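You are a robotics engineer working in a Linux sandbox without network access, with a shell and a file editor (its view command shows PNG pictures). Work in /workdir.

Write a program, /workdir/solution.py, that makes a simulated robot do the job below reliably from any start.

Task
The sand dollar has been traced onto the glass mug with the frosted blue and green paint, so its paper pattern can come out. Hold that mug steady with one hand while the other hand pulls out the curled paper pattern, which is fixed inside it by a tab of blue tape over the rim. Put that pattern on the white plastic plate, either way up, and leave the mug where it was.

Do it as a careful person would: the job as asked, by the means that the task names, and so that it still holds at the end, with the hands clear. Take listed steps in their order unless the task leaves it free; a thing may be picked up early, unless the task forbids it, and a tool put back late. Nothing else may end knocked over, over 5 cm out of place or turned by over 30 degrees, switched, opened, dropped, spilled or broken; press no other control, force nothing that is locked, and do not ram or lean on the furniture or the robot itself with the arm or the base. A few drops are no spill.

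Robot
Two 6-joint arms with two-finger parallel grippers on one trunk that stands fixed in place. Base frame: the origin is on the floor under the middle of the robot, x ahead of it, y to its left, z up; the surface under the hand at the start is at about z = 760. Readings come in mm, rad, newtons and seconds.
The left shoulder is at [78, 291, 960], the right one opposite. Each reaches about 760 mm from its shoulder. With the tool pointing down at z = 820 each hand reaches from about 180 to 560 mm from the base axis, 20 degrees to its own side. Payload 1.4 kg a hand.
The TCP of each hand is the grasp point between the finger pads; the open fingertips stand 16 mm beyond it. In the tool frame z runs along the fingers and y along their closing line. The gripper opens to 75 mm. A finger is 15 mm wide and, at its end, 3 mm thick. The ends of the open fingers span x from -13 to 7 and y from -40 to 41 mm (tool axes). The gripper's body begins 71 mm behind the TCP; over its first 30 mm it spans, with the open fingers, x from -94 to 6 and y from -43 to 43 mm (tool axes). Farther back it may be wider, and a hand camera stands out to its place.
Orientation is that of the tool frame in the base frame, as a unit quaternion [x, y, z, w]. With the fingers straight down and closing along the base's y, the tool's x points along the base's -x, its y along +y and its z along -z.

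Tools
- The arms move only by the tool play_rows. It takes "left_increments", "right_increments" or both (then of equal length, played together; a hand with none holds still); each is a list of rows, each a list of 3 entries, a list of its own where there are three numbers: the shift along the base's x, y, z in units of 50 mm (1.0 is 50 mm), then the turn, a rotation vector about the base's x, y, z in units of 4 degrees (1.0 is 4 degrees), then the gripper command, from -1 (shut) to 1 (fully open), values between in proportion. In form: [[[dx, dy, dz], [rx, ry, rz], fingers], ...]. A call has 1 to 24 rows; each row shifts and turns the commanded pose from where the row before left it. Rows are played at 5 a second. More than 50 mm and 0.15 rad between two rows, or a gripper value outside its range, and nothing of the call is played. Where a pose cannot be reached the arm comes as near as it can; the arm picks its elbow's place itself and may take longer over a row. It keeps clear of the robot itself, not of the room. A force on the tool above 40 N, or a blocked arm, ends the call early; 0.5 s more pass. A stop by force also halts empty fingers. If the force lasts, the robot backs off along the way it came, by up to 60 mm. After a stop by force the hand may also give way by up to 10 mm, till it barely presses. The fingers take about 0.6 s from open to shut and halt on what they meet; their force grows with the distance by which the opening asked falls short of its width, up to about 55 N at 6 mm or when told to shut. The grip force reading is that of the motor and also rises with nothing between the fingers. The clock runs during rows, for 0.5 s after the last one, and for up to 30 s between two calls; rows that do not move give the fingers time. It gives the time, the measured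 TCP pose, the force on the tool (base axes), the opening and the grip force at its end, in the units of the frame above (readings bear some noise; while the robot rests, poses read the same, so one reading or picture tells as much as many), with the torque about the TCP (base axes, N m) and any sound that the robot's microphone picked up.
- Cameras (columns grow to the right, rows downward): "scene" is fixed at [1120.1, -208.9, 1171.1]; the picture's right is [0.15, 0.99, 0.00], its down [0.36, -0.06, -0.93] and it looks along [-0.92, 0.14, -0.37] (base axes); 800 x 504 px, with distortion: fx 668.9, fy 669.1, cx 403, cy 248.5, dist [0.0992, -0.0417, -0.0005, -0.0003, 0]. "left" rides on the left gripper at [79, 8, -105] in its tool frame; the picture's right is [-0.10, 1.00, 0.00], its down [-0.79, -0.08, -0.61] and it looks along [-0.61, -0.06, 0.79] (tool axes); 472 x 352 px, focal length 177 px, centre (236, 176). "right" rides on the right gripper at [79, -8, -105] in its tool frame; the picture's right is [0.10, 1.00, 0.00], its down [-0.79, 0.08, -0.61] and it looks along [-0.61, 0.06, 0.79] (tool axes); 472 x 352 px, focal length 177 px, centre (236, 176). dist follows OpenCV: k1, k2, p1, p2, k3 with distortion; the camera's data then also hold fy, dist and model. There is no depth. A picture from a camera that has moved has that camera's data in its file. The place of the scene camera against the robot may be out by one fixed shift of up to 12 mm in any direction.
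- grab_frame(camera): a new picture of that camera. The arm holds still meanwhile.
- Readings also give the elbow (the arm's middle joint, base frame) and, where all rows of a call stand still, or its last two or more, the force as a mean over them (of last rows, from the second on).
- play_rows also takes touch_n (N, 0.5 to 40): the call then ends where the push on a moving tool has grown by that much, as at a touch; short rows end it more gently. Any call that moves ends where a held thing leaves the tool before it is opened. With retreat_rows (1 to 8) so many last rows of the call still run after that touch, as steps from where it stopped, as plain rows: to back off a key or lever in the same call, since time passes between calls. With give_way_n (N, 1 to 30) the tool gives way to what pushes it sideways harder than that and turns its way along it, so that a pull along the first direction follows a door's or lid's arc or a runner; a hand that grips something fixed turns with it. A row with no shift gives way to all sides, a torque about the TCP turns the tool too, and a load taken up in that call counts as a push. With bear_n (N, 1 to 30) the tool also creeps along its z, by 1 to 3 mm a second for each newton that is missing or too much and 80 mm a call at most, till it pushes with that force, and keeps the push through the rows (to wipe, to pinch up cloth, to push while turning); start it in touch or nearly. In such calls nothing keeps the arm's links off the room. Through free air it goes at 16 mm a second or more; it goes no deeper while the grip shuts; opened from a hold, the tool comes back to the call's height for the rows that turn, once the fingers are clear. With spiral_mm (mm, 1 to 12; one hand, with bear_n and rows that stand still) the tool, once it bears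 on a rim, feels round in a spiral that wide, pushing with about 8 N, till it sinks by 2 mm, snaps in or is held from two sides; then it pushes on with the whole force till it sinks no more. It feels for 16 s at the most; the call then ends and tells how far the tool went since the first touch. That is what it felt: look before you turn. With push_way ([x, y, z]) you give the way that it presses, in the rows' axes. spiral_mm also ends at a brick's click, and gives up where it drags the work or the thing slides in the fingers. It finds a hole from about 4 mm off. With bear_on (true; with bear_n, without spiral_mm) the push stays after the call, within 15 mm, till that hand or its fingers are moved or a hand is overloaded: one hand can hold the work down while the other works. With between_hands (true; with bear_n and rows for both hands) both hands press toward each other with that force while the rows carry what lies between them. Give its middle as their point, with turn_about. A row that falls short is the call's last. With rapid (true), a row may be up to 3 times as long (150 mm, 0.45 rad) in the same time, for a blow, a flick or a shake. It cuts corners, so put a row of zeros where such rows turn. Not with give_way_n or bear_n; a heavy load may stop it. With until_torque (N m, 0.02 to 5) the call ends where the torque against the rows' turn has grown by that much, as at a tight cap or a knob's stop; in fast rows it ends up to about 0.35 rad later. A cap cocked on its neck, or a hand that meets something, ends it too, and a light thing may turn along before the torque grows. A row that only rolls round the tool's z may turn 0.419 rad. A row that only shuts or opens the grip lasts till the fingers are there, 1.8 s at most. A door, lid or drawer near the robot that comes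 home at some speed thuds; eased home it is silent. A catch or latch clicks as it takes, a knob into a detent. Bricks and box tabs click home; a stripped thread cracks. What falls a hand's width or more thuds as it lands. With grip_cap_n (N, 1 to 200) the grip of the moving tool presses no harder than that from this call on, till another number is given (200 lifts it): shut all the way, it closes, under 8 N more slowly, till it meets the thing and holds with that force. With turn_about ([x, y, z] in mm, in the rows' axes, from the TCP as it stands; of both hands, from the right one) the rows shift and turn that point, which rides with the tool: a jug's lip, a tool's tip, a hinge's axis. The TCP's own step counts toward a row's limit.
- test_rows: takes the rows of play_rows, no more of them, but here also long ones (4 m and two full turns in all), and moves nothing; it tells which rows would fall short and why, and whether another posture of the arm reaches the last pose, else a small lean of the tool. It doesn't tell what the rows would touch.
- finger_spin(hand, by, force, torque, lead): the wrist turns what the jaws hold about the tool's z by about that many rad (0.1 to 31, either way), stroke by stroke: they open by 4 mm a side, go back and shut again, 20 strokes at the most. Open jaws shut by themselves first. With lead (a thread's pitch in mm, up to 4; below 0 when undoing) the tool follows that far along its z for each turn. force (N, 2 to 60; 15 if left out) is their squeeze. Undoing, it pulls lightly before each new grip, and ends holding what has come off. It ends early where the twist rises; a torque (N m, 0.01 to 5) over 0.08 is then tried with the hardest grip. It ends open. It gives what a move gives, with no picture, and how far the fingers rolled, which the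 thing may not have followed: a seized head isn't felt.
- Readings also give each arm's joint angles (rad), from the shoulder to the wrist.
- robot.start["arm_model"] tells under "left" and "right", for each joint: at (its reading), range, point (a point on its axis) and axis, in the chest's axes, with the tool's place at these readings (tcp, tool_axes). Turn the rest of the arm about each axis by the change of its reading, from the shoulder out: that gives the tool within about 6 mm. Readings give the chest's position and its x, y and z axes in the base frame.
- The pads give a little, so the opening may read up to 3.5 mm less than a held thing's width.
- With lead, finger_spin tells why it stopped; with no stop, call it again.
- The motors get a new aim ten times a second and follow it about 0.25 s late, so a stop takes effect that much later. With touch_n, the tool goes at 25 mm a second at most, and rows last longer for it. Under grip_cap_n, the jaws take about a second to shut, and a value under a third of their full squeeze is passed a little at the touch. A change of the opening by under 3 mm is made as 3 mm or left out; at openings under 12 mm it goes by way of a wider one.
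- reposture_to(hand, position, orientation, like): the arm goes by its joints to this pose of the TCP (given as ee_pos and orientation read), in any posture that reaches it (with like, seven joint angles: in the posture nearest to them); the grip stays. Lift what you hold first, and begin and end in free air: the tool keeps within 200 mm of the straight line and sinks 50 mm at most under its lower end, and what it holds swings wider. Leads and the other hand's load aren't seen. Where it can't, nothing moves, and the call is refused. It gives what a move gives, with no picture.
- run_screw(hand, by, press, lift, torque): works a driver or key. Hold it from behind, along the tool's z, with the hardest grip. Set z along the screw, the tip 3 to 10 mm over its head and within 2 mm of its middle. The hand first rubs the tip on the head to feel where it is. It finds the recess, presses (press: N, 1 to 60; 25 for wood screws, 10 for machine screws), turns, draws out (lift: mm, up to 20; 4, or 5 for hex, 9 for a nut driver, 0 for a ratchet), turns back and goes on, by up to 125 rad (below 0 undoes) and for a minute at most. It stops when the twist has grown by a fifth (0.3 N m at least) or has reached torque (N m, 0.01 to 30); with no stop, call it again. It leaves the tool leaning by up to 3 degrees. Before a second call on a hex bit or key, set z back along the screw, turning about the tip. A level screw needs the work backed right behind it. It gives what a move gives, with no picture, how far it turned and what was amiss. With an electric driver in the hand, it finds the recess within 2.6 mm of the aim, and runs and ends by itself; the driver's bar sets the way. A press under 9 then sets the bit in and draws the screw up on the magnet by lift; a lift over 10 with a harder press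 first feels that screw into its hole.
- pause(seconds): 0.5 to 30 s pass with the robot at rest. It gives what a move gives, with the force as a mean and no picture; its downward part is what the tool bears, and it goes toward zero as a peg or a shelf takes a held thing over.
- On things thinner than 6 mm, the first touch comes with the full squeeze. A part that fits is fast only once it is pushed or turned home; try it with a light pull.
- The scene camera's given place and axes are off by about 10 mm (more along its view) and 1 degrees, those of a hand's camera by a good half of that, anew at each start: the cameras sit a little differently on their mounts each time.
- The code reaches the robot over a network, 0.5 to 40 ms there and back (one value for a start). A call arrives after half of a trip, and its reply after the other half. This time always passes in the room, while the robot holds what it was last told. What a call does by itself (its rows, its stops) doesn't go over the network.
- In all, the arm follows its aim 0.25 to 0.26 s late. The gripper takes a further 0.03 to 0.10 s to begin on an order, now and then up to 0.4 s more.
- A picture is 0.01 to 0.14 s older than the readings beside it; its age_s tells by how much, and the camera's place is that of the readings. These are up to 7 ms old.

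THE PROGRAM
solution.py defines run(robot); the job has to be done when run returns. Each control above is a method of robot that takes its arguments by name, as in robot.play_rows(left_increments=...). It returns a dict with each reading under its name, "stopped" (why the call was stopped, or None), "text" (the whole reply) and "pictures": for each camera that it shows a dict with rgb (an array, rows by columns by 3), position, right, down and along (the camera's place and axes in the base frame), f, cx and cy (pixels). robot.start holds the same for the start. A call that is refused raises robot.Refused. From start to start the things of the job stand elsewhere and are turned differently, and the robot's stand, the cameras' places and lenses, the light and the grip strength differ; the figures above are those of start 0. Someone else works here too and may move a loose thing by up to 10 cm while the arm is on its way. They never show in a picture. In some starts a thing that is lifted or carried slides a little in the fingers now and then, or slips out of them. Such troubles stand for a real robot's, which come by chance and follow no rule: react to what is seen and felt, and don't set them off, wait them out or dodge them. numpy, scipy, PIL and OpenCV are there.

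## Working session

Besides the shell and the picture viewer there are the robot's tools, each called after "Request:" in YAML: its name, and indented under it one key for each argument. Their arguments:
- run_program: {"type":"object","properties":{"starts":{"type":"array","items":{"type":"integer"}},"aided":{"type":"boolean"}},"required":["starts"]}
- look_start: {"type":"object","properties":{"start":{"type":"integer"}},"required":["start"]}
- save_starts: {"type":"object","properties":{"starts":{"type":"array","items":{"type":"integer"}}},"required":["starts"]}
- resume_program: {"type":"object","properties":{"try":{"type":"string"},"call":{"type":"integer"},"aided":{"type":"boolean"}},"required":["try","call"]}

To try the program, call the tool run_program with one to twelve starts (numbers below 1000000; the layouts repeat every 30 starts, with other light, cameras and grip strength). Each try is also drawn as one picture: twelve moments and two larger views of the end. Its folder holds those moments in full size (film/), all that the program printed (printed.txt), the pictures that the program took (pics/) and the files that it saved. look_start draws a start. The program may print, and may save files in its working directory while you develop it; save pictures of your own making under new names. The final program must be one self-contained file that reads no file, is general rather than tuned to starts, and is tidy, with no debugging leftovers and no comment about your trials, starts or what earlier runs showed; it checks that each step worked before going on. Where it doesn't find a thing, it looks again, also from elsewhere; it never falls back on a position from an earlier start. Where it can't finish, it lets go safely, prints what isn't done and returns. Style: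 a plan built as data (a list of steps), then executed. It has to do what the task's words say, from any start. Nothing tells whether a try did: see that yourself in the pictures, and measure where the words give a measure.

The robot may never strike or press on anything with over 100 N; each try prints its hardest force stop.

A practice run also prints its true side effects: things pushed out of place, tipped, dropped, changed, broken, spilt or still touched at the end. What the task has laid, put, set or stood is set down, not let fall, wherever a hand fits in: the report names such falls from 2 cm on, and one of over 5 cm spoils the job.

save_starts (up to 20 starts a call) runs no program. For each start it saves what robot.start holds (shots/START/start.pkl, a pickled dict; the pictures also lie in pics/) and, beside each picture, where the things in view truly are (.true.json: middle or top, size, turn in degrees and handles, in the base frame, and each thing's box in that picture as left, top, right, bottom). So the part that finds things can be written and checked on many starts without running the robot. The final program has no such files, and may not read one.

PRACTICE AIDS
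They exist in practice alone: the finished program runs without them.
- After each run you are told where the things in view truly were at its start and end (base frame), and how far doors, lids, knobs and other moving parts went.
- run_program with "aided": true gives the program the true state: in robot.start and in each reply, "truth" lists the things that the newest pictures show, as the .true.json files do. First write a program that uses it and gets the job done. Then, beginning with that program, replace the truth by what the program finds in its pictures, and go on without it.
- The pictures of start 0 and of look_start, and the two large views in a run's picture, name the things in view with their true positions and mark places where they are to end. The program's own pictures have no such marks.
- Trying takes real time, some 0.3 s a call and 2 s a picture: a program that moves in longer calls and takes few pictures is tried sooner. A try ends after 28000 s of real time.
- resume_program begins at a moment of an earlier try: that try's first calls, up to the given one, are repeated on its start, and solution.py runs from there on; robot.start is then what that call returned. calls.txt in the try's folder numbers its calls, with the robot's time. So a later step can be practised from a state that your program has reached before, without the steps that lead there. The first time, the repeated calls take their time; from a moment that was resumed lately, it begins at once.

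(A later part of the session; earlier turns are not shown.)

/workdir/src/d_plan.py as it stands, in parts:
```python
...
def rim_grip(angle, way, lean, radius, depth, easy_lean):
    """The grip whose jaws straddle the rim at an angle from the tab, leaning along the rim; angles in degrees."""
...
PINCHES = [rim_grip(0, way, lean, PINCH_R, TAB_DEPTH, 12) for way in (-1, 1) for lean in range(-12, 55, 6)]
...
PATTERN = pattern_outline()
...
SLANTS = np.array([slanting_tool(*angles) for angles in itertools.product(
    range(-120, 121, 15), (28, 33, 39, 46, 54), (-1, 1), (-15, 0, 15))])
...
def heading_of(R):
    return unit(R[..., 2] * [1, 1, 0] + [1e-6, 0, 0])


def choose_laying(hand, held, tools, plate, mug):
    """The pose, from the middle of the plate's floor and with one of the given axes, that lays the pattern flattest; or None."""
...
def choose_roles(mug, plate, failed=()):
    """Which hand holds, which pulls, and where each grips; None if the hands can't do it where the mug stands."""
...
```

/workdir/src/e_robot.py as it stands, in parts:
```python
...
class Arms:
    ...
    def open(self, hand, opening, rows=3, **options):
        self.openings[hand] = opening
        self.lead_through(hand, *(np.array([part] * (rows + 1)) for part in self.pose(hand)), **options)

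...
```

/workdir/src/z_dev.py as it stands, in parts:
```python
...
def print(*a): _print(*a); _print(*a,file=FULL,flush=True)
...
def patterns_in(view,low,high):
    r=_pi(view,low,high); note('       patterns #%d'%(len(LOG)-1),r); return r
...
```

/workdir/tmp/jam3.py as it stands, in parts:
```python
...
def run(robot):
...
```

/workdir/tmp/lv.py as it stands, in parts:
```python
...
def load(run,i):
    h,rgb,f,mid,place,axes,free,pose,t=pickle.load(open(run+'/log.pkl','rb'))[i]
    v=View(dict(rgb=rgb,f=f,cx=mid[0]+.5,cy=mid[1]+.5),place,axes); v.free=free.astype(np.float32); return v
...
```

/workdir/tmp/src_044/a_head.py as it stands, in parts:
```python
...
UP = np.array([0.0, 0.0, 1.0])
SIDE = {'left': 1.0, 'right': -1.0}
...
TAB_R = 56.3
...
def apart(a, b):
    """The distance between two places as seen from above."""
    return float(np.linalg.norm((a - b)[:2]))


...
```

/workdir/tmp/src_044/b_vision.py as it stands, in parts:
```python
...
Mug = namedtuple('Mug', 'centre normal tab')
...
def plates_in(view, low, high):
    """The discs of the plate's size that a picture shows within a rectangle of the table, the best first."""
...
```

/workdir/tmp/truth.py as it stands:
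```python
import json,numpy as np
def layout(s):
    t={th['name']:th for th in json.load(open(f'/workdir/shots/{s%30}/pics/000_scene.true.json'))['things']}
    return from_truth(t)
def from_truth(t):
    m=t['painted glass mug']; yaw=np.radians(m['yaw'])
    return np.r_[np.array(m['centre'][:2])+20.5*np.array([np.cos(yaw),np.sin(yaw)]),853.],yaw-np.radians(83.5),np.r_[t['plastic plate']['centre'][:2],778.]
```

```bash
cd /workdir && ls runs | tail -20 && ls runs/055_start7060 && grep -n -A60 "lay the pattern" runs/055_start7060/full.txt | head -120
```

```text
052_start7
053_start7
054_start7
055_start7033
055_start7050
055_start7051
055_start7053
055_start7057
055_start7060
055_start7063
055_start7065
055_start7075
055_start7083
055_start7093
055_start7105
056_start7075
057_start7075
058_start7075
059_start7075
060_start7075
calls.pkl
calls.txt
depths.pkl
film
film.png
full.txt
log.pkl
pics
printed.txt
solution.py
43:t67 lay the pattern on the plate
44-           route [ 0 80  0  0] 3 [ 20.8  60.7 112.3  77.5] [496.7 619.7 268.2 122.7] 0.9s
45-           t74 joints right 3 at [ 300.9 -463.4 1048. ] miss [0.2 1.3 3.1]
46-           route [ 0 80  0  0] 3 [495.4  36.2 134.2 275.3] [191.7 205.8 118.9  82.5] 0.3s
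47-           t83 joints left 3 at [405.  -38.1 923.3] miss [1.1 0.  0.3]
48-           t86 move left [436.1 -66.6 849.8] miss [1.7 0.3 2.7] [-0.3 -0.3 -0.1] q [-106  102  119   53   96   70] [-0.8, 0.5, 1.1]
49-       fit_plate [ 1.1  1.4 -1.8] [-1.2 -0. ] sup 0.59 h 143
50-           t87 move left [437.8 -66.3 844.6] miss [-1.5  0.5 -1.7] [ 0.6  0.1 -0.2] q [-107  106  116   55   97   71] [-3.3, 9.5, 2.0]
51-           t88 move left [437.8 -66.4 836.7] miss [ 0.9 -0.7  0.5] [-0.4  0.1  0.3] q [-106  107  115   55   97   69] [-2.7, 5.6, 1.5]
52-           t88 move left [437.9 -66.4 828.8] miss [-0.6 -2.3  1.2] [-0.6 -0.4 -0.3] q [-107  108  117   50   97   71] [-1.4, 4.0, 2.8]
53-           t90 move left [437.9 -66.4 820.9] miss [ 1.1  0.3 -0.4] [-0.2 -0.   0.1] q [-106  110  117   49   97   70] [-3.7, 7.5, 3.7]
54-           t90 move left [437.9 -66.4 813. ] miss [ 0.2 -1.5  3.8] [-0.3 -0.7  0.3] q [-107  112  116   49   98   69] [1.6, -6.4, 0.1]
55-           t95 move left [426.9 -70.6 827.9] miss [-0.1  3.3 -5.6] [ 0.8  0.8 -0.1] q [-109  110  117   54   98   66] [2.6, -4.6, -2.6]
56-           t96 move left [399.9 -77.8 839.8] miss [-0.1  0.2  1.4] [-0.1  0.3  0.2] q [-114  106  114   67  100   55] [1.0, 0.4, -2.2]
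57-           t98 move left [399.8 -77.6 906.2] miss [-0.4  0.7 -2.7] [ 0.4  0.4 -0. ] q [-114   97  106   86  100   55] [0.7, 2.0, -1.9]
58-t98 see that the pattern lies on the plate
59-           t103 joints left 2 at [ 299.6  464.2 1047.4] miss [-1.1 -0.5  2.5]
60-           t107 joints right 2 at [452.8 -72.6 918.6] miss [0.4 1.  0.3]
61-       patterns #16 [Lying(disc=array([411.4, -77.6, 770. ]), tab=array([388.7, -93.6, 770. ]))]
62-       patterns #16 [Lying(disc=array([411.4, -77.6, 770. ]), tab=array([388.7, -93.6, 770. ]))]
63-       patterns #16 [Lying(disc=array([411.4, -77.7, 770. ]), tab=array([388.7, -93.6, 770. ]))]
64-       patterns #16 [Lying(disc=array([411.4, -77.6, 770. ]), tab=array([388.7, -93.6, 770. ]))]
65-       patterns #16 [Lying(disc=array([411.4, -77.6, 770. ]), tab=array([388.7, -93.6, 770. ]))]
66-       patterns #16 [Lying(disc=array([411.4, -77.6, 770. ]), tab=array([388.7, -93.6, 770. ]))]
67-           t112 joints right 2 at [ 302.  -467.1 1045.1] miss [ 1.3 -2.4  0.2]
68-           t116 joints left 2 at [406.    0.7 958.3] miss [ 1.  -1.2  3.2]
69-       patterns #17 [Lying(disc=array([417.7, -85.4, 770. ]), tab=array([ 391.3, -114.4,  770. ]))]
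70-       patterns #17 [Lying(disc=array([417.7, -85.4, 770. ]), tab=array([ 391.3, -114.4,  770. ]))]
71-       patterns #17 [Lying(disc=array([417.7, -85.4, 770. ]), tab=array([ 391.3, -114.3,  770. ]))]
72-       patterns #17 [Lying(disc=array([417.7, -85.4, 770. ]), tab=array([ 391.3, -114.3,  770. ]))]
73-       patterns #17 [Lying(disc=array([418. , -85.7, 770. ]), tab=array([ 391.4, -114.1,  770. ]))]
74-       patterns #17 [Lying(disc=array([417.5, -85.6, 770. ]), tab=array([ 390.9, -114.4,  770. ]))]
75-Couldn't see that the pattern lies on the plate: the pattern isn't to be seen on the plate.
76-t116 raise the hands
77-t116 find the plate
78-           t121 joints left 2 at [ 300.8  466.3 1044.3] miss [ 0.1  1.6 -0.6]
79-           t124 joints right 2 at [ 386.4 -113.2  990.5] miss [-2.3 -0.7 -5.1]
80-    t124 plate right [473.7 -60.2 777. ]
81-           t128 joints right 2 at [440.4 -81.  946.1] miss [ 1.9 -0.1  1.5]
82-    t128 plate right [476.3 -60.8 777. ]
83-t128 find the mug
84-           t131 joints left 2 at [ 410.3  282.8 1012.3] miss [ 1.4 -1.1 -0.3]
85-    t131 mug left (array([474.3, 287.8]), 325, False)
86-           t135 joints left 2 at [465.7 287.5 962.6] miss [ 1.   1.  -1.1]
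87-    t135 mug left (array([473.9, 290.8]), 325, False)
88-t135 pick the fallen pattern up
89-           t137 joints right 2 at [393.9 -95.6 964.1] miss [2.5 0.9 0.3]
90-       patterns #22 [Lying(disc=array([409.7, -75.8, 770. ]), tab=array([381.9, -94.7, 770. ]))]
91-           t139 joints right 2 at [ 371.1 -101.5  947.4] miss [-0.4 -0.5  1.1]
92-       patterns #23 [Lying(disc=array([409.7, -75. , 770. ]), tab=array([382.8, -93.5, 770. ]))]
93-           t141 joints left 2 at [ 300.6  463.4 1044.5] miss [-0.1 -1.3 -0.4]
94-           t143 joints right 2 at [374.7 -98.9 868.5] miss [-1.8 -1.   1.5]
95-       patterns #24 [Lying(disc=array([408.6, -75. , 770. ]), tab=array([382.1, -92.9, 770. ]))]
96-           t144 move right [ 370.7 -100.5  809. ] miss [-0.2 -0.7 -3.2] [ 0.   0.3 -0.1] q [ 57  70 159  85   0  -2] [-5.6, -3.4, 1.0]
97-           t145 move right [ 370.5 -101.1  798.5] miss [1.6 0.6 1.3] [ 0.  -0.5 -0. ] q [ 57  71 160  82   0  -2] [0.6, -0.3, 2.1]
98-           t146 move right [ 370.6 -101.   791.3] miss [ 0.3 -0.7 -0.6] [-0.1 -0.   0.2] q [ 57  72 161  80   0  -3] [0.5, 0.8, 2.1]
99-           t147 move right [ 370.6 -100.9  784. ] miss [-1.2  0.6  1. ] [ 0.1  0.1 -0. ] q [ 57  73 162  79   0  -2] [-0.6, -1.5, 2.4]
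100-           t147 move right [ 370.6 -100.8  776.8] miss [-0.5 -2.  -0.2] [-0.3  0.3 -0. ] q [ 57  75 163  77   0  -2] [-0.3, 0.6, 2.6]
101-           t148 move right [ 370.6 -100.7  769.5] miss [-1.  -0.8  6.8] [-0.2  0.3  0. ] q [ 57  75 163  77   0  -2] [3.8, 0.6, 6.1]
102-           t149 move right [ 370.6 -100.7  769.5] miss [-1.  -0.8  6.5] [-0.1  0.3  0.1] q [ 57  75 163  77   0  -2] [2.8, 0.7, 9.6]
103-           t150 move right [ 369.6 -101.5  780. ] miss [ 0.   0.  -3.1] [ 0.1 -0.2  0. ] q [ 57  74 164  75   0  -2] [2.7, 1.4, -0.4]
--
110:t160 lay the pattern on the plate
111-           t162 joints right 2 at [396.6 -84.3 914.5] miss [-0.4  0.8  1.2]
112-           t165 joints right 2 at [406.2 -49.8 917. ] miss [1.1 0.3 0.9]
113-           t168 move right [452.5 -41.1 824.7] miss [ 2.9 -1.   0.1] [-0.3 -0.5 -0.3] q [ 52 109  80 126   0  71] [-7.4, -2.9, -0.4]
114-       fit_plate [ 3.  -1.5 -0.5] [ 1.  -0.5] sup 0.72 h 144
115-           t169 move right [455.2 -42.2 817.6] miss [1.4 1.1 0.1] [ 0.3 -0.3  0. ] q [ 51 108  83 122   1  70] [2.7, 2.3, 1.9]
116-           t170 move right [455.  -42.2 810.5] miss [ 0.9 -0.1 -1.1] [0.1 0.1 0. ] q [ 51 110  84 121   1  70] [2.3, 1.7, 1.0]
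117-           t170 move right [454.8 -42.3 803.3] miss [-0.4 -0.2 -1.4] [-0.2 -0.   0.1] q [ 52 109  87 118   1  70] [3.7, 3.2, 0.3]
118-           t171 move right [454.7 -42.4 796.1] miss [ 1.1  0.1 -0.2] [ 0.2 -0.2 -0.2] q [ 51 110  89 115   1  71] [5.5, 3.7, 0.3]
119-           t172 move right [454.5 -42.5 788.9] miss [-0.9  0.5 -0.6] [0.  0.2 0.3] q [ 52 111  90 114   1  70] [4.2, 2.0, 1.2]
120-           t175 move right [454.  -42.5 798.8] miss [-1.4 -0.6 -2.8] [-0.3  0.6  0. ] q [ 52 111  87 117   1  70] [-0.7, -0.8, -1.8]
121-           t176 move right [454.  -42.5 810.7] miss [1.6 0.6 2.1] [ 0.1 -0.  -0. ] q [ 52 109  83 122   1  70] [2.3, 1.4, -1.9]
122-           t178 move right [455.6 -41.9 877.8] miss [-0.2 -1.1  1. ] [-0.2 -0.2  0.1] q [ 52 110  56 148   0  70] [-6.5, -4.6, -1.1]
123-t178 see that the pattern lies on the plate
124-           t180 joints right 2 at [454.4 -73.6 916.7] miss [ 1.3 -0.2 -1.6]
125-       patterns #28 [Lying(disc=array([506. , -52.8, 770. ]), tab=array([470.5, -43.8, 770. ]))]
126-t180 raise the hands
127-t180 raise the hands
128-t180 see where the mug stands
129-           t184 joints left 2 at [ 416.2  293.8 1012.2] miss [ 2.5  0.2 -0.4]
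130-    t184 mug left (array([474. , 287.7]), 325, False)
131-           t186 joints left 2 at [464.6 287.3 964.3] miss [0.1 0.9 0.6]
132-    t186 mug left (array([474.1, 288.9]), 325, False)
133-t186 carry the mug back
134-t186 raise the hands
135-t186 park the arms
136-           t191 joints left 2 at [ 301.8  463.6 1045.7] miss [ 1.1 -1.1  0.8]
137-           t194 joints right 2 at [ 299.4 -462.8 1046.4] miss [-1.3  1.9  1.5]
138-Done.
```

```bash
cd /workdir && cat tmp/lv.py tmp/shuts.py tmp/depths.py tmp/plan3.py; cat tmp/lib.py | head -60
```

```text
from lib import *
def load(run,i):
    h,rgb,f,mid,place,axes,free,pose,t=pickle.load(open(run+'/log.pkl','rb'))[i]
    v=View(dict(rgb=rgb,f=f,cx=mid[0]+.5,cy=mid[1]+.5),place,axes); v.free=free.astype(np.float32); return v
if __name__=='__main__':
  tiles=[]
  for run in sorted(glob.glob('/workdir/runs/019_start*')):
    v=load(run,-1); l=patterns_in(v,*AREA); l=[x for x in l]; 
    import re
    m=re.findall(r'disc=array\(\[ *([-\d.]+) *, *([-\d.]+)',open(run+'/full.txt').read())[-1]; c=np.array(m,float)
    ch=[v.plan_view(v.rgb[...,k],c-75,c+75,LYING_Z,0.4)[1] for k in range(3)]
    im=np.clip(np.dstack(ch)*1.2,0,255).astype(np.uint8)[:374,:374][::-1,:,::-1].copy(); cv2.putText(im,run[-7:],(5,15),0,0.5,(0,0,255)); tiles.append(im)
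  cv2.imwrite('z.png',np.vstack([np.hstack(tiles[:4]),np.hstack(tiles[4:])]))
from lib import *
import os,sys
rows=[]
for run in sorted(sum((glob.glob('/workdir/runs/%s_start*'%p) for p in sys.argv[1:]),[])):
    if not os.path.exists(run+'/calls.pkl'): continue
    C=pickle.load(open(run+'/calls.pkl','rb'))
    for i,(k,r) in enumerate(C):
        if k and 'grip_cap_n' in k:
            h='left' if 'left_increments' in k else 'right'; o='right' if h=='left' else 'left'
            if r[o+'_width']<9 and 14>r[h+'_width']>6 and C[i-1][1][h+'_width']>20:
                P=lambda r,h:np.array(r[h+'_ee_pos']); R=Rotation.from_quat(r[h+'_orientation']).as_matrix()
                out=R[:,1]*np.sign(R[:,1]@(P(r,h)-P(r,o))); R0=Rotation.from_quat(C[i-1][1][h+'_orientation']).as_matrix()
                rot=np.degrees(turn_between(R0,R))
                d=P(r,h)-P(C[i-1][1],h); popat=next((n for n in range(5) if 'pop' in C[i+n][1]['text']),9)
                rows.append((d@out,d[2],(P(r,o)-P(C[i-1][1],o))@out,rot[2],r[h+'_width'],r[h+'_grip_force'],popat,min(c[1][h+'_force'][2] for c in C[i+1:i+3]),P(C[i+1][1],h)[2]-P(r,h)[2],C[i+3][1][h+'_width'],h[0]+run[-13:]))
for r in sorted(rows): print('out %5.1f dz %4.1f holder %4.1f yaw %4.1f w %4.1f F %4.1f pop %d Fz %5.1f rise %2.0f w %.1f %s'%r)
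print(np.mean([r[0] for r in rows]),np.std([r[0] for r in rows]))
from lib import *
from lv import load
import os
from multiprocessing import Pool
def one(a):
    run,(h,i,seen,grip,pivot,(p,R),ow)=a; seen=Mug(*seen); grip=Grip(*grip)
    v=load(run,i); H=(v.place-seen.centre)@seen.normal
    ring=rim_near(v,pivot,seen,0.25); m=Mug(ring.centre,ring.normal,seen.tab)
    F=mug_frame(m); loc=(p-m.centre)@F; loc0=(p-seen.centre)@mug_frame(seen)
    o=unit(grip.p*[1,1,0]); T=np.c_[o,np.cross(UP,o),UP]
    tips=((FINGER_EDGE@R.T+p-m.centre)@F)[:,2].min()
    return '%s %s %s lean %3d h %4.0f sup %.2f  err(out,tan,up) %s  of which seen %s depth %.1f'%(run[-9:],h[0],'PULL' if ow<9 else 'hold',round(math.degrees(math.asin(-grip.R[2,0]))),H,ring.support,(loc-grip.p)@T,(loc-loc0)@T,-tips)
if __name__=='__main__':
    jobs=[(run,d) for run in sorted(sum((glob.glob('/workdir/runs/%s_start*'%p) for p in sys.argv[1:]),[])) for d in pickle.load(open(run+'/depths.pkl','rb'))]
    print('\n'.join(sorted(Pool(4).map(one,jobs),key=lambda s:s[12:16])))
from lib import *
import lib
from multiprocessing import Pool
def d(g): return (round(math.degrees(math.atan2(g.p[1],g.p[0]))%360),round(math.degrees(math.asin(-g.R[2,0]))))
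def f(s):
    c,tab,plate=layout(s); out=[]
    for depth,hd,step,leans,pl in ((11,18,15,range(-10,63,8),range(-12,55,6)),(14,18,15,range(-10,63,8),range(-12,55,6)),(18,18,7,range(-10,63,4),range(-12,55,3)),(18,18,7,range(-10,71,4),range(-12,55,3)),(18,18,7,range(-10,63,4),range(-21,61,3)),(18,14,7,range(-10,63,4),range(-12,55,3))):
        lib.PINCHES[:]=[rim_grip(0, way, lean, PINCH_R, depth, 12) for way in (-1, 1) for lean in pl]
        lib.HOLDS[:]=[rim_grip(angle, way, lean, RIM_R, hd, 22) for angle in range(95, 231, step) for way in (-1, 1) for lean in leans]
        r=choose_roles(Mug(c,UP,tab),plate)
        out.append('%s %4.1f %3d %3d %3d %3.0f'%(r.puller[0],r.cost,d(r.pinch)[1],*d(r.hold),r.pull[-1,1]) if r else '%-22s'%'none')
    return '%2d '%s+' | '.join(out)
print('\n'.join(Pool(4).map(f,[3,10,25,13,12,17,20,1],1)))
import sys,glob,time,pickle; sys.path.insert(0,'/workdir/tmp')
exec(''.join(open(f).read() for f in sorted(glob.glob('/workdir/src/[a-w]_*.py'))))
from truth import *
np.set_printoptions(precision=1,suppress=True,linewidth=170)
```

```bash
cd /workdir && ls runs/055_start7060/film runs/055_start7060/pics; sed -n 1,43p runs/055_start7060/full.txt; cat runs/055_start7060/printed.txt | tail -20
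```

```text
runs/055_start7060/film:
00_0s.png
01_15s.png
02_34s.png
03_49s.png
04_67s.png
05_81s.png
06_98s.png
07_116s.png
08_139s.png
09_154s.png
10_184s.png
11_194s.png

runs/055_start7060/pics:
000_left.json
000_left.png
000_right.json
000_right.png
000_scene.json
000_scene.png
001_left.json
001_left.png
002_right.json
002_right.png
003_left.json
003_left.png
005_right.json
005_right.png
006_left.json
006_left.png
009_left.json
009_left.png
013_right.json
013_right.png
016_right.json
016_right.png
019_right.json
019_right.png
022_right.json
022_right.png
026_left.json
026_left.png
029_left.json
029_left.png
031_left.json
031_left.png
035_left.json
035_left.png
055_left.json
055_left.png
058_left.json
058_left.png
074_right.json
074_right.png
078_left.json
078_left.png
082_right.json
082_right.png
084_right.json
084_right.png
087_left.json
087_left.png
089_left.json
089_left.png
091_right.json
091_right.png
094_right.json
094_right.png
097_right.json
097_right.png
109_right.json
109_right.png
118_right.json
118_right.png
120_right.json
120_right.png
133_right.json
133_right.png
136_left.json
136_left.png
138_left.json
138_left.png
t0 raise the hands
t0 find the plate
    t0 plate left [463.4 -58.2 777. ]
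           t5 joints right 2 at [428.7 -78.4 945.1] miss [0.2 1.1 0.5]
    t5 plate right [475.5 -60.9 777. ]
t5 find the mug
    t5 mug left (array([465.9, 276.7]), 325, True)
           t10 joints left 2 at [456.5 275.1 963.3] miss [ 0.2 -0.6 -0.4]
    t10 mug left (array([468.9, 279.4]), 325, True)
t10 have the mug within reach of both hands
roles left 15.5 (354, 18) (166, 66) 0.0 
t10 hold the mug
           t15 joints left 2 at [ 301.3  464.4 1044.6] miss [ 0.6 -0.3 -0.3]
           t18 joints right 2 at [383.  272.4 937.1] miss [-2.4 -0.3 -0.9]
       rim #6 [3.1 5.3 7.8] [-4.3  2.7] sup 0.47 h 59 4
           t22 move right [399.2 295.4 912.1] miss [-0.   0.1  0.5] [ 0.2 -0.1  0.1] q [113 101 101  -3 -35   6] [-5.9, -13.3, 0.1]
       rim #7 [-0.8 -0.2  0.4] [-3.3  2.7] sup 0.43 h 29 4
           t28 move right [413.9 307.2 888.8] miss [0.9 0.4 0.8] [-0.1 -0.  -0.1] q [111 115  82   4 -33   7] [-6.6, -13.3, 0.4]
           t30 move right [435.5 325.1 852.1] miss [-0.6  0.4  1.8] [ 0.1 -0.1  0.1] q [110 145  37  19 -31   6] [-5.3, -9.4, 2.3]
           ease right [-1.2  1.3 -1.2  0.9  1.4 -0.9] [-0.6  0.5 -2.5] [-5.3, -9.4, 2.3] [0.8, 3.3, 0.1]
    t34 shut right 5.6 23.5 [435.9 325.8 857.9]
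t34 pull the pattern out
           route [ 0 80  0  0] 3 [141.3 241.6 267.2 122.4] [ 40.6  68.5 166.5 264.6] 0.1s
           t37 joints left 3 at [510.5 244.4 943.2] miss [ 1.  -0.   0.1]
       rim #10 [3.6 9.9 1.7] [-2.1 -2.4] sup 0.64 h 171 7
           t41 move left [515.  257.4 917.1] miss [ 0.2  0.  -2.1] [ 0.1 -0.1 -0.1] q [ -13   68  116  116   34 -120] [-2.6, 0.8, -1.7]
       rim #11 [-0.8  1.7  0.4] [-1.9 -2.5] sup 0.49 h 136 1
           t45 move left [515.9 260.9 892.3] miss [0.4 1.  3.4] [ 0.  -0.4  0. ] q [ -12   68  122  109   35 -122] [-3.1, 0.3, 0.6]
       rim #12 [-0.4 -0.6 -0.5] [-1.7 -2.4] sup 0.47 h 117 0
           t49 move left [516.8 262.1 854.9] miss [-0.3  0.3 -1. ] [-0.1  0.2  0.1] q [ -12   73  131   97   34 -122] [-4.1, 0.9, 1.5]
           ease left [ 0.8  1.5  1.  -1.1 -0.7 -1.3] [-0.5 -0.2  0. ] [-4.1, 0.9, 1.5] [-0.6, 0.7, 0.6]
    t53 left [513.8 262.9 854. ] [2.6, -1.1, 0.5] 10.5 ['heard: pop']
    t53 shut left 10.5 6.8 [513.8 262.9 854. ]
           t54 move left [513.3 262.2 872. ] miss [-0.5 -1.2 -4.3] [-0.   0.4  0.2] q [ -12   72  127  104   34 -122] [-3.3, 0.8, -2.8]
           t56 move left [511.1 262.5 884.9] miss [-0.4  1.3  1.9] [0.2 0.3 0.2] q [ -12   69  124  109   35 -122] [0.7, 0.3, -1.6]
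           t57 move left [508.9 262.8 898.9] miss [ 0.  -0.9  1.2] [ 0.  -0.3 -0. ] q [ -12   67  123  112   34 -122] [0.0, 0.1, -2.0]
           t58 move left [506.3 262.5 925.9] miss [0.6 1.2 0.9] [ 0.  -0.3 -0. ] q [ -12   66  115  121   34 -121] [-4.0, 0.5, -2.7]
           t60 move left [505.5 261.3 953.8] miss [-0.5 -0.1  0.2] [-0.2  0.1 -0.1] q [ -12   66  103  133   34 -122] [-4.6, 1.9, -1.4]
    t62 shut left 8.8 20.8 [505.  260.7 955.3]
           t63 joints left 2 at [506.  259.7 971. ] miss [ 1.2 -1.  -3. ]
t63 let go of the mug
           t67 move right [388.3 287.5 935.3] miss [ 0.5 -0.8 -6.2] [-0.5  0.3  0. ] q [114  94 107   1 -35   7] [2.9, 6.5, -0.8]
t67 lay the pattern on the plate
roles left 15.5 (354, 18) (166, 66) 0.0 
Couldn't see that the pattern lies on the plate: the pattern isn't to be seen on the plate.
Done.
```

```bash
cd /workdir && cat > tmp/lay1.py <<'EOF'
from lib import *
from multiprocessing import Pool
import lib
def f(s):
    c,tab,plate=layout(s); out=[]
    for depth in (11,15,18):
        lib.PINCHES[:]=[rim_grip(0, way, lean, TAB_R+1, depth, 12) for way in (-1, 1) for lean in range(-12,55,6)]
        mug=Mug(c,UP,tab)
        r=choose_roles(mug,plate)
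        if not r: out.append('%-52s'%'none'); continue
        held=(PATTERN - r.pinch.p) @ r.pinch.R
        L=choose_laying(r.puller,held,SLANTS,plate,mug)
        pts=held@L.R.T+L.p
        down=L.R@r.pinch.R.T@np.array([0,0,-1.0]); out_=L.R@r.pinch.R.T@np.array([1.0,0,0])
        out.append('%s %4.1f lean%3d pitch%3d z%3.0f mean%3.0f dn%3d up%+.1f c%4.1f'%(r.puller[0],r.cost,round(math.degrees(math.asin(-r.pinch.R[2,0]))),round(math.degrees(math.asin(-L.R[2,2]))),L.p[2],pts[:,2].mean(),round(math.degrees(math.asin(-down[2]))),out_[2],L.cost))
    return '%2d '%s+' | '.join(out)
print('\n'.join(Pool(4).map(f,range(30),1)))
EOF
python tmp/lay1.py
```

```text
 0 l  6.7 lean  6 pitch 33 z 40 mean 26 dn 34 up-0.8 c 6.2 | l  6.9 lean  6 pitch 33 z 37 mean 26 dn 34 up-0.8 c 6.2 | r  7.2 lean 48 pitch 33 z 36 mean 17 dn 21 up+0.8 c 4.1
 1 r  8.6 lean 42 pitch 39 z 39 mean 21 dn 28 up-0.8 c 5.1 | r  8.6 lean 42 pitch 39 z 36 mean 21 dn 28 up-0.8 c 5.1 | r  8.6 lean 42 pitch 39 z 34 mean 21 dn 28 up-0.8 c 5.1
 2 r  7.4 lean 36 pitch 39 z 36 mean 19 dn 23 up-0.8 c 4.5 | r  7.7 lean 36 pitch 39 z 36 mean 21 dn 23 up-0.8 c 5.2 | r  7.8 lean 36 pitch 46 z 40 mean 22 dn 28 up-0.7 c 5.3
 3 l 14.0 lean 54 pitch 39 z 33 mean 18 dn 22 up-0.8 c 4.5 | l 14.6 lean 54 pitch 46 z 33 mean 19 dn 16 up-0.7 c 4.7 | l 15.0 lean 54 pitch 46 z 31 mean 20 dn 16 up-0.7 c 4.8
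 4 r  6.4 lean 48 pitch 39 z 37 mean 20 dn 25 up-0.8 c 4.8 | r  6.5 lean 48 pitch 39 z 34 mean 20 dn 25 up-0.8 c 4.8 | r  6.7 lean 48 pitch 39 z 32 mean 20 dn 25 up-0.8 c 4.8
 5 l  6.6 lean 12 pitch 28 z 37 mean 25 dn 30 up-0.9 c 6.3 | l  6.5 lean  6 pitch 33 z 37 mean 26 dn 34 up-0.8 c 6.2 | l  6.7 lean  6 pitch 33 z 36 mean 26 dn 34 up-0.8 c 6.2
 6 r  6.0 lean 48 pitch 39 z 37 mean 20 dn 25 up-0.8 c 4.9 | r  6.1 lean 48 pitch 39 z 34 mean 20 dn 25 up-0.8 c 4.9 | r  6.5 lean 42 pitch 39 z 34 mean 21 dn 28 up-0.8 c 5.2
 7 l  7.2 lean 18 pitch 28 z 37 mean 26 dn 31 up-0.9 c 6.3 | l  7.6 lean 18 pitch 28 z 35 mean 26 dn 31 up-0.9 c 6.9 | l  7.8 lean 18 pitch 28 z 33 mean 26 dn 31 up-0.9 c 6.9
 8 r  6.4 lean 48 pitch 28 z 38 mean 16 dn 18 up+0.9 c 3.9 | l  6.8 lean 36 pitch 39 z 38 mean 22 dn 31 up-0.8 c 5.5 | l  6.8 lean 36 pitch 39 z 36 mean 22 dn 31 up-0.8 c 5.5
 9 l  8.5 lean 36 pitch 28 z 43 mean 18 dn 22 up+0.9 c 4.4 | l  7.6 lean 30 pitch 33 z 45 mean 19 dn 28 up+0.8 c 4.7 | l  7.7 lean 30 pitch 33 z 43 mean 19 dn 28 up+0.8 c 4.7
10 l 10.5 lean 18 pitch 39 z 43 mean 23 dn 32 up-0.8 c 5.5 | l 11.0 lean 12 pitch 39 z 42 mean 24 dn 35 up-0.8 c 5.8 | l 11.1 lean 12 pitch 39 z 40 mean 24 dn 35 up-0.8 c 5.8
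11 l  6.9 lean 18 pitch 39 z 56 mean 23 dn 37 up+0.8 c 5.6 | l  7.1 lean 18 pitch 39 z 53 mean 23 dn 37 up+0.8 c 5.6 | l  7.2 lean 18 pitch 39 z 52 mean 23 dn 37 up+0.8 c 5.6
12 none                                                 | none                                                 | none                                                
13 l 10.2 lean 54 pitch 39 z 33 mean 18 dn 22 up-0.8 c 4.4 | l 10.9 lean 48 pitch 39 z 34 mean 20 dn 25 up-0.8 c 4.8 | l 11.1 lean 48 pitch 39 z 32 mean 20 dn 25 up-0.8 c 4.8
14 r  6.3 lean -6 pitch 33 z 41 mean 26 dn 34 up-0.8 c 6.3 | r  6.4 lean -6 pitch 33 z 45 mean 21 dn 31 up+0.8 c 6.4 | r  6.4 lean -6 pitch 33 z 43 mean 21 dn 31 up+0.8 c 6.4
15 r  6.4 lean 48 pitch 28 z 38 mean 16 dn 18 up+0.9 c 3.9 | r  6.5 lean 42 pitch 28 z 38 mean 16 dn 20 up+0.9 c 3.8 | r  7.0 lean 42 pitch 33 z 39 mean 18 dn 24 up+0.8 c 4.2
16 l  6.9 lean  0 pitch 54 z 69 mean 29 dn 54 up+0.6 c 7.2 | l  7.1 lean  0 pitch 54 z 66 mean 29 dn 54 up+0.6 c 7.2 | l  7.2 lean -6 pitch 33 z 31 mean 22 dn 31 up-0.8 c 7.0
17 none                                                 | none                                                 | none                                                
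18 r  6.6 lean 12 pitch 39 z 44 mean 24 dn 35 up-0.8 c 5.8 | r  6.6 lean  6 pitch 28 z 48 mean 22 dn 29 up+0.9 c 5.4 | r  6.7 lean 18 pitch 39 z 39 mean 23 dn 32 up-0.8 c 5.5
19 l  6.5 lean 24 pitch 33 z 43 mean 19 dn 24 up+0.8 c 4.6 | l  6.5 lean 24 pitch 33 z 42 mean 19 dn 24 up+0.8 c 4.6 | l  6.6 lean 24 pitch 33 z 40 mean 19 dn 24 up+0.8 c 4.6
20 none                                                 | none                                                 | none                                                
21 l  6.3 lean 18 pitch 33 z 46 mean 20 dn 27 up+0.8 c 5.2 | l  6.4 lean 18 pitch 33 z 44 mean 20 dn 27 up+0.8 c 5.0 | l  6.5 lean 18 pitch 33 z 43 mean 20 dn 27 up+0.8 c 4.9
22 r  6.4 lean-12 pitch 28 z 40 mean 17 dn 24 up+0.9 c 4.3 | r  6.6 lean 36 pitch 28 z 41 mean 18 dn 22 up+0.9 c 4.3 | r  6.5 lean 36 pitch 28 z 40 mean 18 dn 22 up+0.9 c 4.3
23 l  7.4 lean 12 pitch 54 z 69 mean 30 dn 52 up+0.6 c 7.4 | l  7.7 lean 12 pitch 54 z 66 mean 30 dn 52 up+0.6 c 7.4 | l  7.9 lean 18 pitch 54 z 63 mean 31 dn 50 up+0.6 c 7.6
24 l  7.0 lean  6 pitch 33 z 40 mean 26 dn 34 up-0.8 c 6.8 | l  7.0 lean  0 pitch 39 z 42 mean 27 dn 39 up-0.8 c 6.7 | l  7.1 lean  0 pitch 39 z 40 mean 27 dn 39 up-0.8 c 6.7
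25 l 15.9 lean 54 pitch 39 z 33 mean 18 dn 22 up-0.8 c 4.8 | l 16.6 lean 54 pitch 46 z 37 mean 21 dn 25 up-0.7 c 5.1 | l 20.7 lean 54 pitch 46 z 35 mean 21 dn 25 up-0.7 c 5.1
26 l  6.1 lean  0 pitch 28 z 48 mean 21 dn 28 up+0.9 c 5.1 | l  6.5 lean -6 pitch 33 z 33 mean 22 dn 31 up-0.8 c 5.4 | l  6.6 lean -6 pitch 28 z 48 mean 22 dn 29 up+0.9 c 5.5
27 r  8.5 lean 54 pitch 33 z 37 mean 16 dn 19 up+0.8 c 3.8 | l  8.9 lean  0 pitch 33 z 35 mean 24 dn 33 up-0.8 c 5.8 | l  9.1 lean  0 pitch 33 z 33 mean 24 dn 33 up-0.8 c 5.8
28 r  5.5 lean 42 pitch 28 z 40 mean 16 dn 20 up+0.9 c 3.8 | r  6.1 lean 30 pitch 33 z 45 mean 19 dn 28 up+0.8 c 4.5 | r  6.2 lean 30 pitch 33 z 43 mean 19 dn 28 up+0.8 c 4.5
29 l  6.7 lean  6 pitch 33 z 40 mean 26 dn 34 up-0.8 c 6.2 | l  6.5 lean 12 pitch 39 z 57 mean 25 dn 38 up+0.8 c 6.2 | l  6.7 lean  6 pitch 33 z 36 mean 26 dn 34 up-0.8 c 6.2
```

```bash
cd /workdir && python - <<'EOF'
import cv2,numpy as np
d='runs/055_start7060/'
a=cv2.imread(d+'film/05_81s.png'); b=cv2.imread(d+'film/06_98s.png'); print(a.shape)
ims=[cv2.resize(cv2.imread(d+'pics/'+n),None,fx=1.6,fy=1.6) for n in ('058_left.png','074_right.png')]
top=np.hstack(ims)
bot=np.hstack([a,b]); bot=cv2.resize(bot,(top.shape[1],int(bot.shape[0]*top.shape[1]/bot.shape[1])))
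cv2.imwrite('z.png',np.vstack([top,bot]))
EOF
```

```text
(400, 640, 3)
```

View /workdir/z.png

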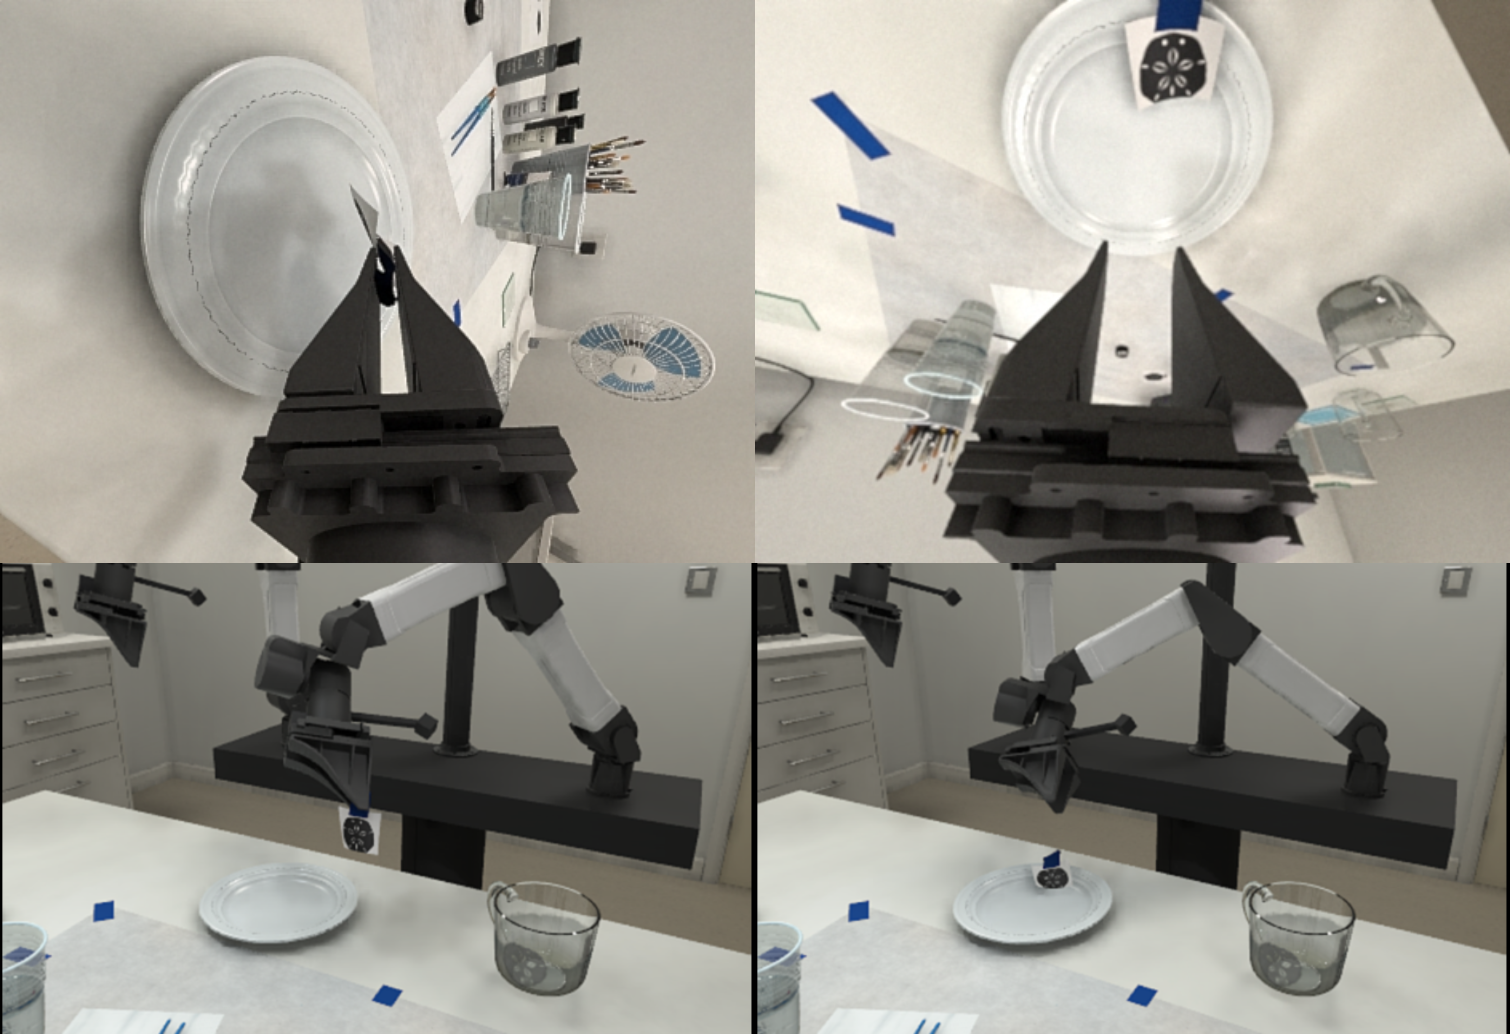

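```bash
cd /workdir && cat > tmp/drag.py <<'EOF'
from lib import *
from lv import load
import os,re
from multiprocessing import Pool
def one(run):
    try:
        C=pickle.load(open(run+'/calls.pkl','rb')); L=pickle.load(open(run+'/log.pkl','rb'))
    except Exception: return
    txt=open(run+'/full.txt').read()
    m=re.search(r't(\d+) see that the pattern',txt)
    if not m: return
    t1=int(m.group(1))
    # release: last opening from tab width
    rel=None
    for i in range(1,len(C)):
        k,r=C[i]
        if r['time_s']>t1+1: break
        for h in SIDE:
            if h+'_increments' in k and 4<C[i-1][1][h+'_width']<12 and r[h+'_width']>C[i-1][1][h+'_width']+3 and r[h+'_ee_pos'][2]<840: rel=(i,h)
    if not rel: return
    i,h=rel; p=np.array(C[i][1][h+'_ee_pos']); R=Rotation.from_quat(C[i][1][h+'_orientation']).as_matrix()
    j=next((j for j,l in enumerate(L) if l[-1]>t1+0.6),None)
    if j is None: return
    v=load(run,j); rings=plates_in(v,p[:2]-130,p[:2]+130)
    if not rings: return
    ls=patterns_in(v,rings[0].centre[:2]-110,rings[0].centre[:2]+110)
    if not ls: return '%s none'%run[-14:]
    l=ls[0]; hd=heading_of(R); c=rings[0].centre; mid=(l.disc+l.tab)/2
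    pl=np.array(re.findall(r'plate \w+ \[ *([-\d.]+) +([-\d.]+)',txt[:m.start()])[-1],float)
    ro=re.findall(r'roles (\w+) [\d.]+ \((\d+), (-?\d+)\)',txt)
    return '%-14s lay%2d %s lean %3s pitch %2d z %3.0f tcp %4.0f  tab-tcp %4.0f  mid along %4.0f across %4.0f r %3.0f'%(run.split('/')[-1],int(run.split('start')[-1])%30,h[0],ro[-1][2] if ro else '',math.degrees(math.asin(-R[2,2])),p[2],(p-np.r_[pl,0])@hd,(l.tab-c)@hd-(p-np.r_[pl,0])@hd,(mid-c)@hd,(mid-c)@np.cross(UP,hd),apart(mid,c))
if __name__=='__main__':
    runs=sorted(sum((glob.glob('/workdir/runs/%s_start*'%p) for p in sys.argv[1:]),[]))
    print('\n'.join(x for x in Pool(4).map(one,runs,1) if x))
EOF
ls runs | cut -c1-3 | uniq -c | awk '$1>5{printf "%s ",$2}'; python tmp/drag.py 040 041 042 043 044 045 055
```

```text
007 010 012 014 015 016 017 018 019 020 021 022 030 031 032 042 044 045 055 044_start3003  lay 3 l lean  54 pitch 30 z 836 tcp  -30  tab-tcp    4  mid along  -13 across   -3 r  13
044_start4137  lay27 l lean   0 pitch 30 z 792 tcp  -38  tab-tcp   -3  mid along  -22 across   -2 r  22
044_start5247  lay27 l lean   0 pitch 30 z 790 tcp  -35  tab-tcp   -4  mid along  -22 across   -0 r  22
044_start6007  lay 7 l lean  12 pitch 26 z 805 tcp  -37  tab-tcp    0  mid along  -19 across   -2 r  19
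044_start6025  lay25 l lean  54 pitch 34 z 818 tcp  -24  tab-tcp   -8  mid along  -19 across   -4 r  19
044_start6030  lay 0 r lean  48 pitch 31 z 803 tcp  -17  tab-tcp   10  mid along   -2 across  -24 r  25
044_start6038  lay 8 r lean  48 pitch 33 z 803 tcp  -20  tab-tcp    9  mid along   -4 across  -14 r  15
044_start6044  lay14 r lean   0 pitch 32 z 809 tcp  -43  tab-tcp    8  mid along  -18 across    2 r  18
044_start6049  lay19 l lean  24 pitch 27 z 827 tcp  -32  tab-tcp   22  mid along   -2 across  -26 r  26
044_start6053  lay23 l lean  12 pitch 58 z 827 tcp  -12  tab-tcp  -23  mid along  -22 across  -15 r  26
044_start6058  lay28 r lean  48 pitch 34 z 796 tcp  -16  tab-tcp   -8  mid along  -17 across  -11 r  20
045_start7022  lay 2 r lean  42 pitch 42 z 783 tcp  -31  tab-tcp   -4  mid along  -19 across   -2 r  19
045_start7023  lay 3 r lean  48 pitch 38 z 803 tcp  -37  tab-tcp    6  mid along  -16 across    2 r  16
045_start7027  lay 7 l lean  12 pitch 26 z 804 tcp  -34  tab-tcp   23  mid along   10 across  -42 r  43
045_start7030  lay10 l lean  12 pitch 32 z 814 tcp  -48  tab-tcp   17  mid along  -13 across    4 r  13
045_start7032  lay12 r lean -12 pitch 27 z 798 tcp  -30  tab-tcp    6  mid along   -7 across  -21 r  22
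045_start7035  lay15 r lean  48 pitch 33 z 802 tcp  -14  tab-tcp   -7  mid along  -12 across   -7 r  14
045_start7037  lay17 r lean  48 pitch 31 z 803 tcp  -16  tab-tcp   11  mid along    1 across   -8 r   8
045_start7040  lay20 r lean  48 pitch 30 z 813 tcp  -11  tab-tcp    6  mid along    3 across   -3 r   4
045_start7041  lay21 l lean  12 pitch 29 z 826 tcp  -33  tab-tcp    3  mid along  -12 across   -6 r  14
045_start7045  lay25 l lean  54 pitch 34 z 816 tcp  -22  tab-tcp   -4  mid along  -13 across    5 r  15
045_start7047  lay27 l lean   0 pitch 30 z 788 tcp  -37  tab-tcp    8  mid along  -11 across   -2 r  11
055_start7033  lay13 l lean  54 pitch 33 z 830 tcp  -18  tab-tcp   -2  mid along   -8 across   -9 r  12
055_start7050  lay 0 r lean  48 pitch 38 z 796 tcp  -15  tab-tcp    4  mid along   -7 across  -18 r  19
055_start7051  lay 1 r lean  42 pitch 40 z 797 tcp  -25  tab-tcp   -4  mid along  -13 across    5 r  13
055_start7053  lay 3 r lean  42 pitch 38 z 804 tcp  -31  tab-tcp   -6  mid along  -21 across   -4 r  21
055_start7057  lay 7 l lean  24 pitch 27 z 804 tcp  -25  tab-tcp  -11  mid along  -20 across    2 r  20
055_start7060  lay10 l lean  18 pitch 31 z 817 tcp  -37  tab-tcp  -55  mid along  -80 across   -5 r  80
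055_start7063  lay13 l lean  54 pitch 33 z 828 tcp  -19  tab-tcp   -1  mid along  -10 across  -12 r  16
055_start7065  lay15 r lean  42 pitch 32 z 800 tcp  -13  tab-tcp  -11  mid along  -13 across  -14 r  19
055_start7075  lay25 r lean  42 pitch 32 z 803 tcp    2  tab-tcp    1  mid along    8 across  -26 r  28
055_start7083  lay 3 r lean  42 pitch 38 z 802 tcp  -34  tab-tcp    2  mid along  -16 across   -1 r  16
055_start7093  lay13 l lean  54 pitch 33 z 822 tcp  -24  tab-tcp   -2  mid along  -13 across   -7 r  15
055_start7105  lay25 r lean  42 pitch 33 z 802 tcp  -15  tab-tcp  -11  mid along  -15 across  -14 r  21
```

```bash
cd /workdir && sed -n 56,76p runs/055_start7060/calls.txt | cut -c1-200; cat tmp/jm.sh; cat src/x_exp.py | head -70
```

```text
56 103.2 s play_rows
57 106.7 s play_rows
58 106.7 s grab_frame
59 111.8 s play_rows
60 115.8 s play_rows
61 115.8 s grab_frame
62 121.2 s play_rows
63 124.3 s play_rows
64 124.3 s grab_frame
65 127.7 s play_rows
66 127.7 s grab_frame
67 131.3 s play_rows
68 131.3 s grab_frame
69 134.6 s play_rows
70 134.6 s grab_frame
71 137.3 s play_rows
72 137.4 s grab_frame
73 138.6 s play_rows
74 138.6 s grab_frame
75 141.3 s play_rows
76 142.7 s play_rows
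# usage: jm.sh hand pics variant...
cd /workdir; ./mk.sh final; rm -rf /tmp/claims; mkdir -m 777 /tmp/claims
python - "$@" >> solution.py <<'P'
import sys
print("HAND=%r; PICS=%s; DOS=%r"%(sys.argv[1],sys.argv[2],sys.argv[3:]))
print('''
def claim():
    import os
    for i,d in enumerate(DOS):
        try: os.mkdir('/tmp/claims/%d'%i); print('VARIANT',d); return d
        except FileExistsError: pass
''')
print(open('tmp/jam3.py').read().replace("hand='left'","hand=HAND; DO=claim()"))
P


import pickle
np.set_printoptions(precision=1,suppress=True,linewidth=170)
LOG=[]
def show(arms,tag=''):
    r=arms.readings
    print(tag,'t',r['time_s'],*[(h[0],r[h+'_ee_pos'],r[h+'_force'],r[h+'_width'],r[h+'_grip_force']) for h in SIDE],[l for l in r['text'].split('\n') if not l.startswith(('left','right','chest','time'))])
def truth(robot,cam='scene'):
    r=robot.grab_frame(camera=cam); t={x['name']:x for x in r.get('truth',[])}
    print('   truth',[(k,{a:b for a,b in t[k].items() if a not in('name','box')}) for k in ('painted glass mug','taped pattern') if k in t]); return t
def measure(arms,hand,mug,wide):
    v=arms.view(hand); LOG.append((hand,v.rgb.astype(np.uint8),v.f,v.middle,v.place,v.axes,tuple(mug)))
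    if wide:
        rs=[r for r in rims_in(v,mug.centre[:2]-60,mug.centre[:2]+60) if apart(r.centre,mug.centre)<40]; ring=rs[0] if rs else fit_rim(v,mug.centre,mug.normal)
    else: ring=fit_rim(v,mug.centre,mug.normal,0.02)
    tab=tab_on(v,ring)
    print('  ring',hand,ring.centre,np.degrees(ring.normal[:2]),'sup %.2f'%ring.support,'tab',tab and round(math.degrees(tab),1),'cam h %.0f'%((v.place-ring.centre)@ring.normal))
    if (v.place-ring.centre)@ring.normal<25 or ring.support<0.3: return mug
    return Mug(ring.centre,ring.normal,mug.tab if tab is None else tab)
def take(arms,hand,mug,grip,opening):
    arms.openings[hand]=opening
    arms.travel(hand,joints_for(hand,*grip_pose(mug,grip,60))); show(arms,'hover')
    mug=measure(arms,hand,mug,True)
    arms.settle(hand,*grip_pose(mug,grip,60),within=3); mug=measure(arms,hand,mug,False)
    arms.settle(hand,*grip_pose(mug,grip,grip.depth+18),within=1.5); mug=measure(arms,hand,mug,False)
    arms.settle(hand,*grip_pose(mug,grip)); m2=measure(arms,hand,mug,False); print('   err',arms.pose(hand)[0]-grip_pose(m2,grip)[0])
    return mug
def run(robot):
  try:
    arms=Arms(robot)
    for h in SIDE: arms.view(h,robot.start['pictures'][h]); print(arms.mounts[h][2])
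    t=truth(robot); m=t['painted glass mug']; yaw=np.radians(m['yaw'])
    mug=Mug(np.r_[np.array(m['centre'][:2])+20.5*np.array([np.cos(yaw),np.sin(yaw)]),853.],UP,yaw-np.radians(83.5)); plate=np.r_[t['plastic plate']['centre'][:2],777.]
    arms.mug=mug; roles=choose_roles(mug,plate); print(roles.holder,roles.puller,roles.cost)
    H,P=roles.holder,roles.puller
    arms.travel(P,PARKED[P])
    mh=take(arms,H,mug,roles.hold,30); arms.grip(H,0,25); show(arms,'held'); truth(robot); measure(arms,H,mh,False)
    mp=take(arms,P,mug,roles.pinch,32); arms.grip(P,0,25); show(arms,'pinched'); truth(robot)
    p,R=arms.pose(P); frame=tilt_to(mp.normal)@turn(mp.tab*UP); held=(PATTERN@frame.T+mp.centre-p)@R
    gp,gR=grip_pose(mp,roles.pinch)
    for d,i in ((12,0),(40,4),(70,6),(95,6)):
        arms.move(P,gp+frame@[-i,0,d],gR,8); show(arms,'pull')
    truth(robot)
    arms.loads[P]=np.c_[held,np.full(len(held),8)]
    arms.grip(H,30); arms.shift(H,mh.normal*45); show(arms,'free')
    arms.travel(H,PARKED[H]); show(arms,'parked')
    l=choose_laying(P,held,plate,mug); floor=np.r_[plate[:2],PLATE_FLOOR_Z]; print('lay',l.p,l.R[:,2])
    arms.travel(P,joints_for(P,floor+l.p+70*UP,l.R),25); show(arms,'over plate')
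    ring=None
    for rise in (70,30,0):
        v=arms.view(P); LOG.append((P,v.rgb.astype(np.uint8),v.f,v.middle,v.place,v.axes,plate))
        rs=plates_in(v,plate[:2]-60,plate[:2]+60); print('  plates',[(r.centre,np.degrees(r.normal[:2]),round(r.support,2)) for r in rs])
        if rs and (ring is None or rs[0].support>0.5): ring=rs[0]
        T=tilt_to(ring.normal); fl=ring.centre-(PLATE_RIM_Z-PLATE_FLOOR_Z)*ring.normal
        arms.settle(P,fl+T@(l.p+rise*UP),T@l.R,within=3 if rise else 1); show(arms,'lower'); truth(robot)
    v=arms.view(P); rs=plates_in(v,plate[:2]-60,plate[:2]+60); print('  plates',[(r.centre,np.degrees(r.normal[:2]),round(r.support,2)) for r in rs])
    arms.grip(P,18); show(arms,'open'); truth(robot); arms.view(P)
    arms.grip(P,30); show(arms,'open'); truth(robot); arms.view(P)
    for k in range(3):
        p,R=arms.pose(P); arms.shift(P,-14*unit(R[:,2]*[1,1,0])+2*UP,10); show(arms,'back'); truth(robot); arms.view(P)
    arms.shift(P,70*UP); truth(robot); arms.view(P)
  finally: pickle.dump(LOG,open('log.pkl','wb'))
```

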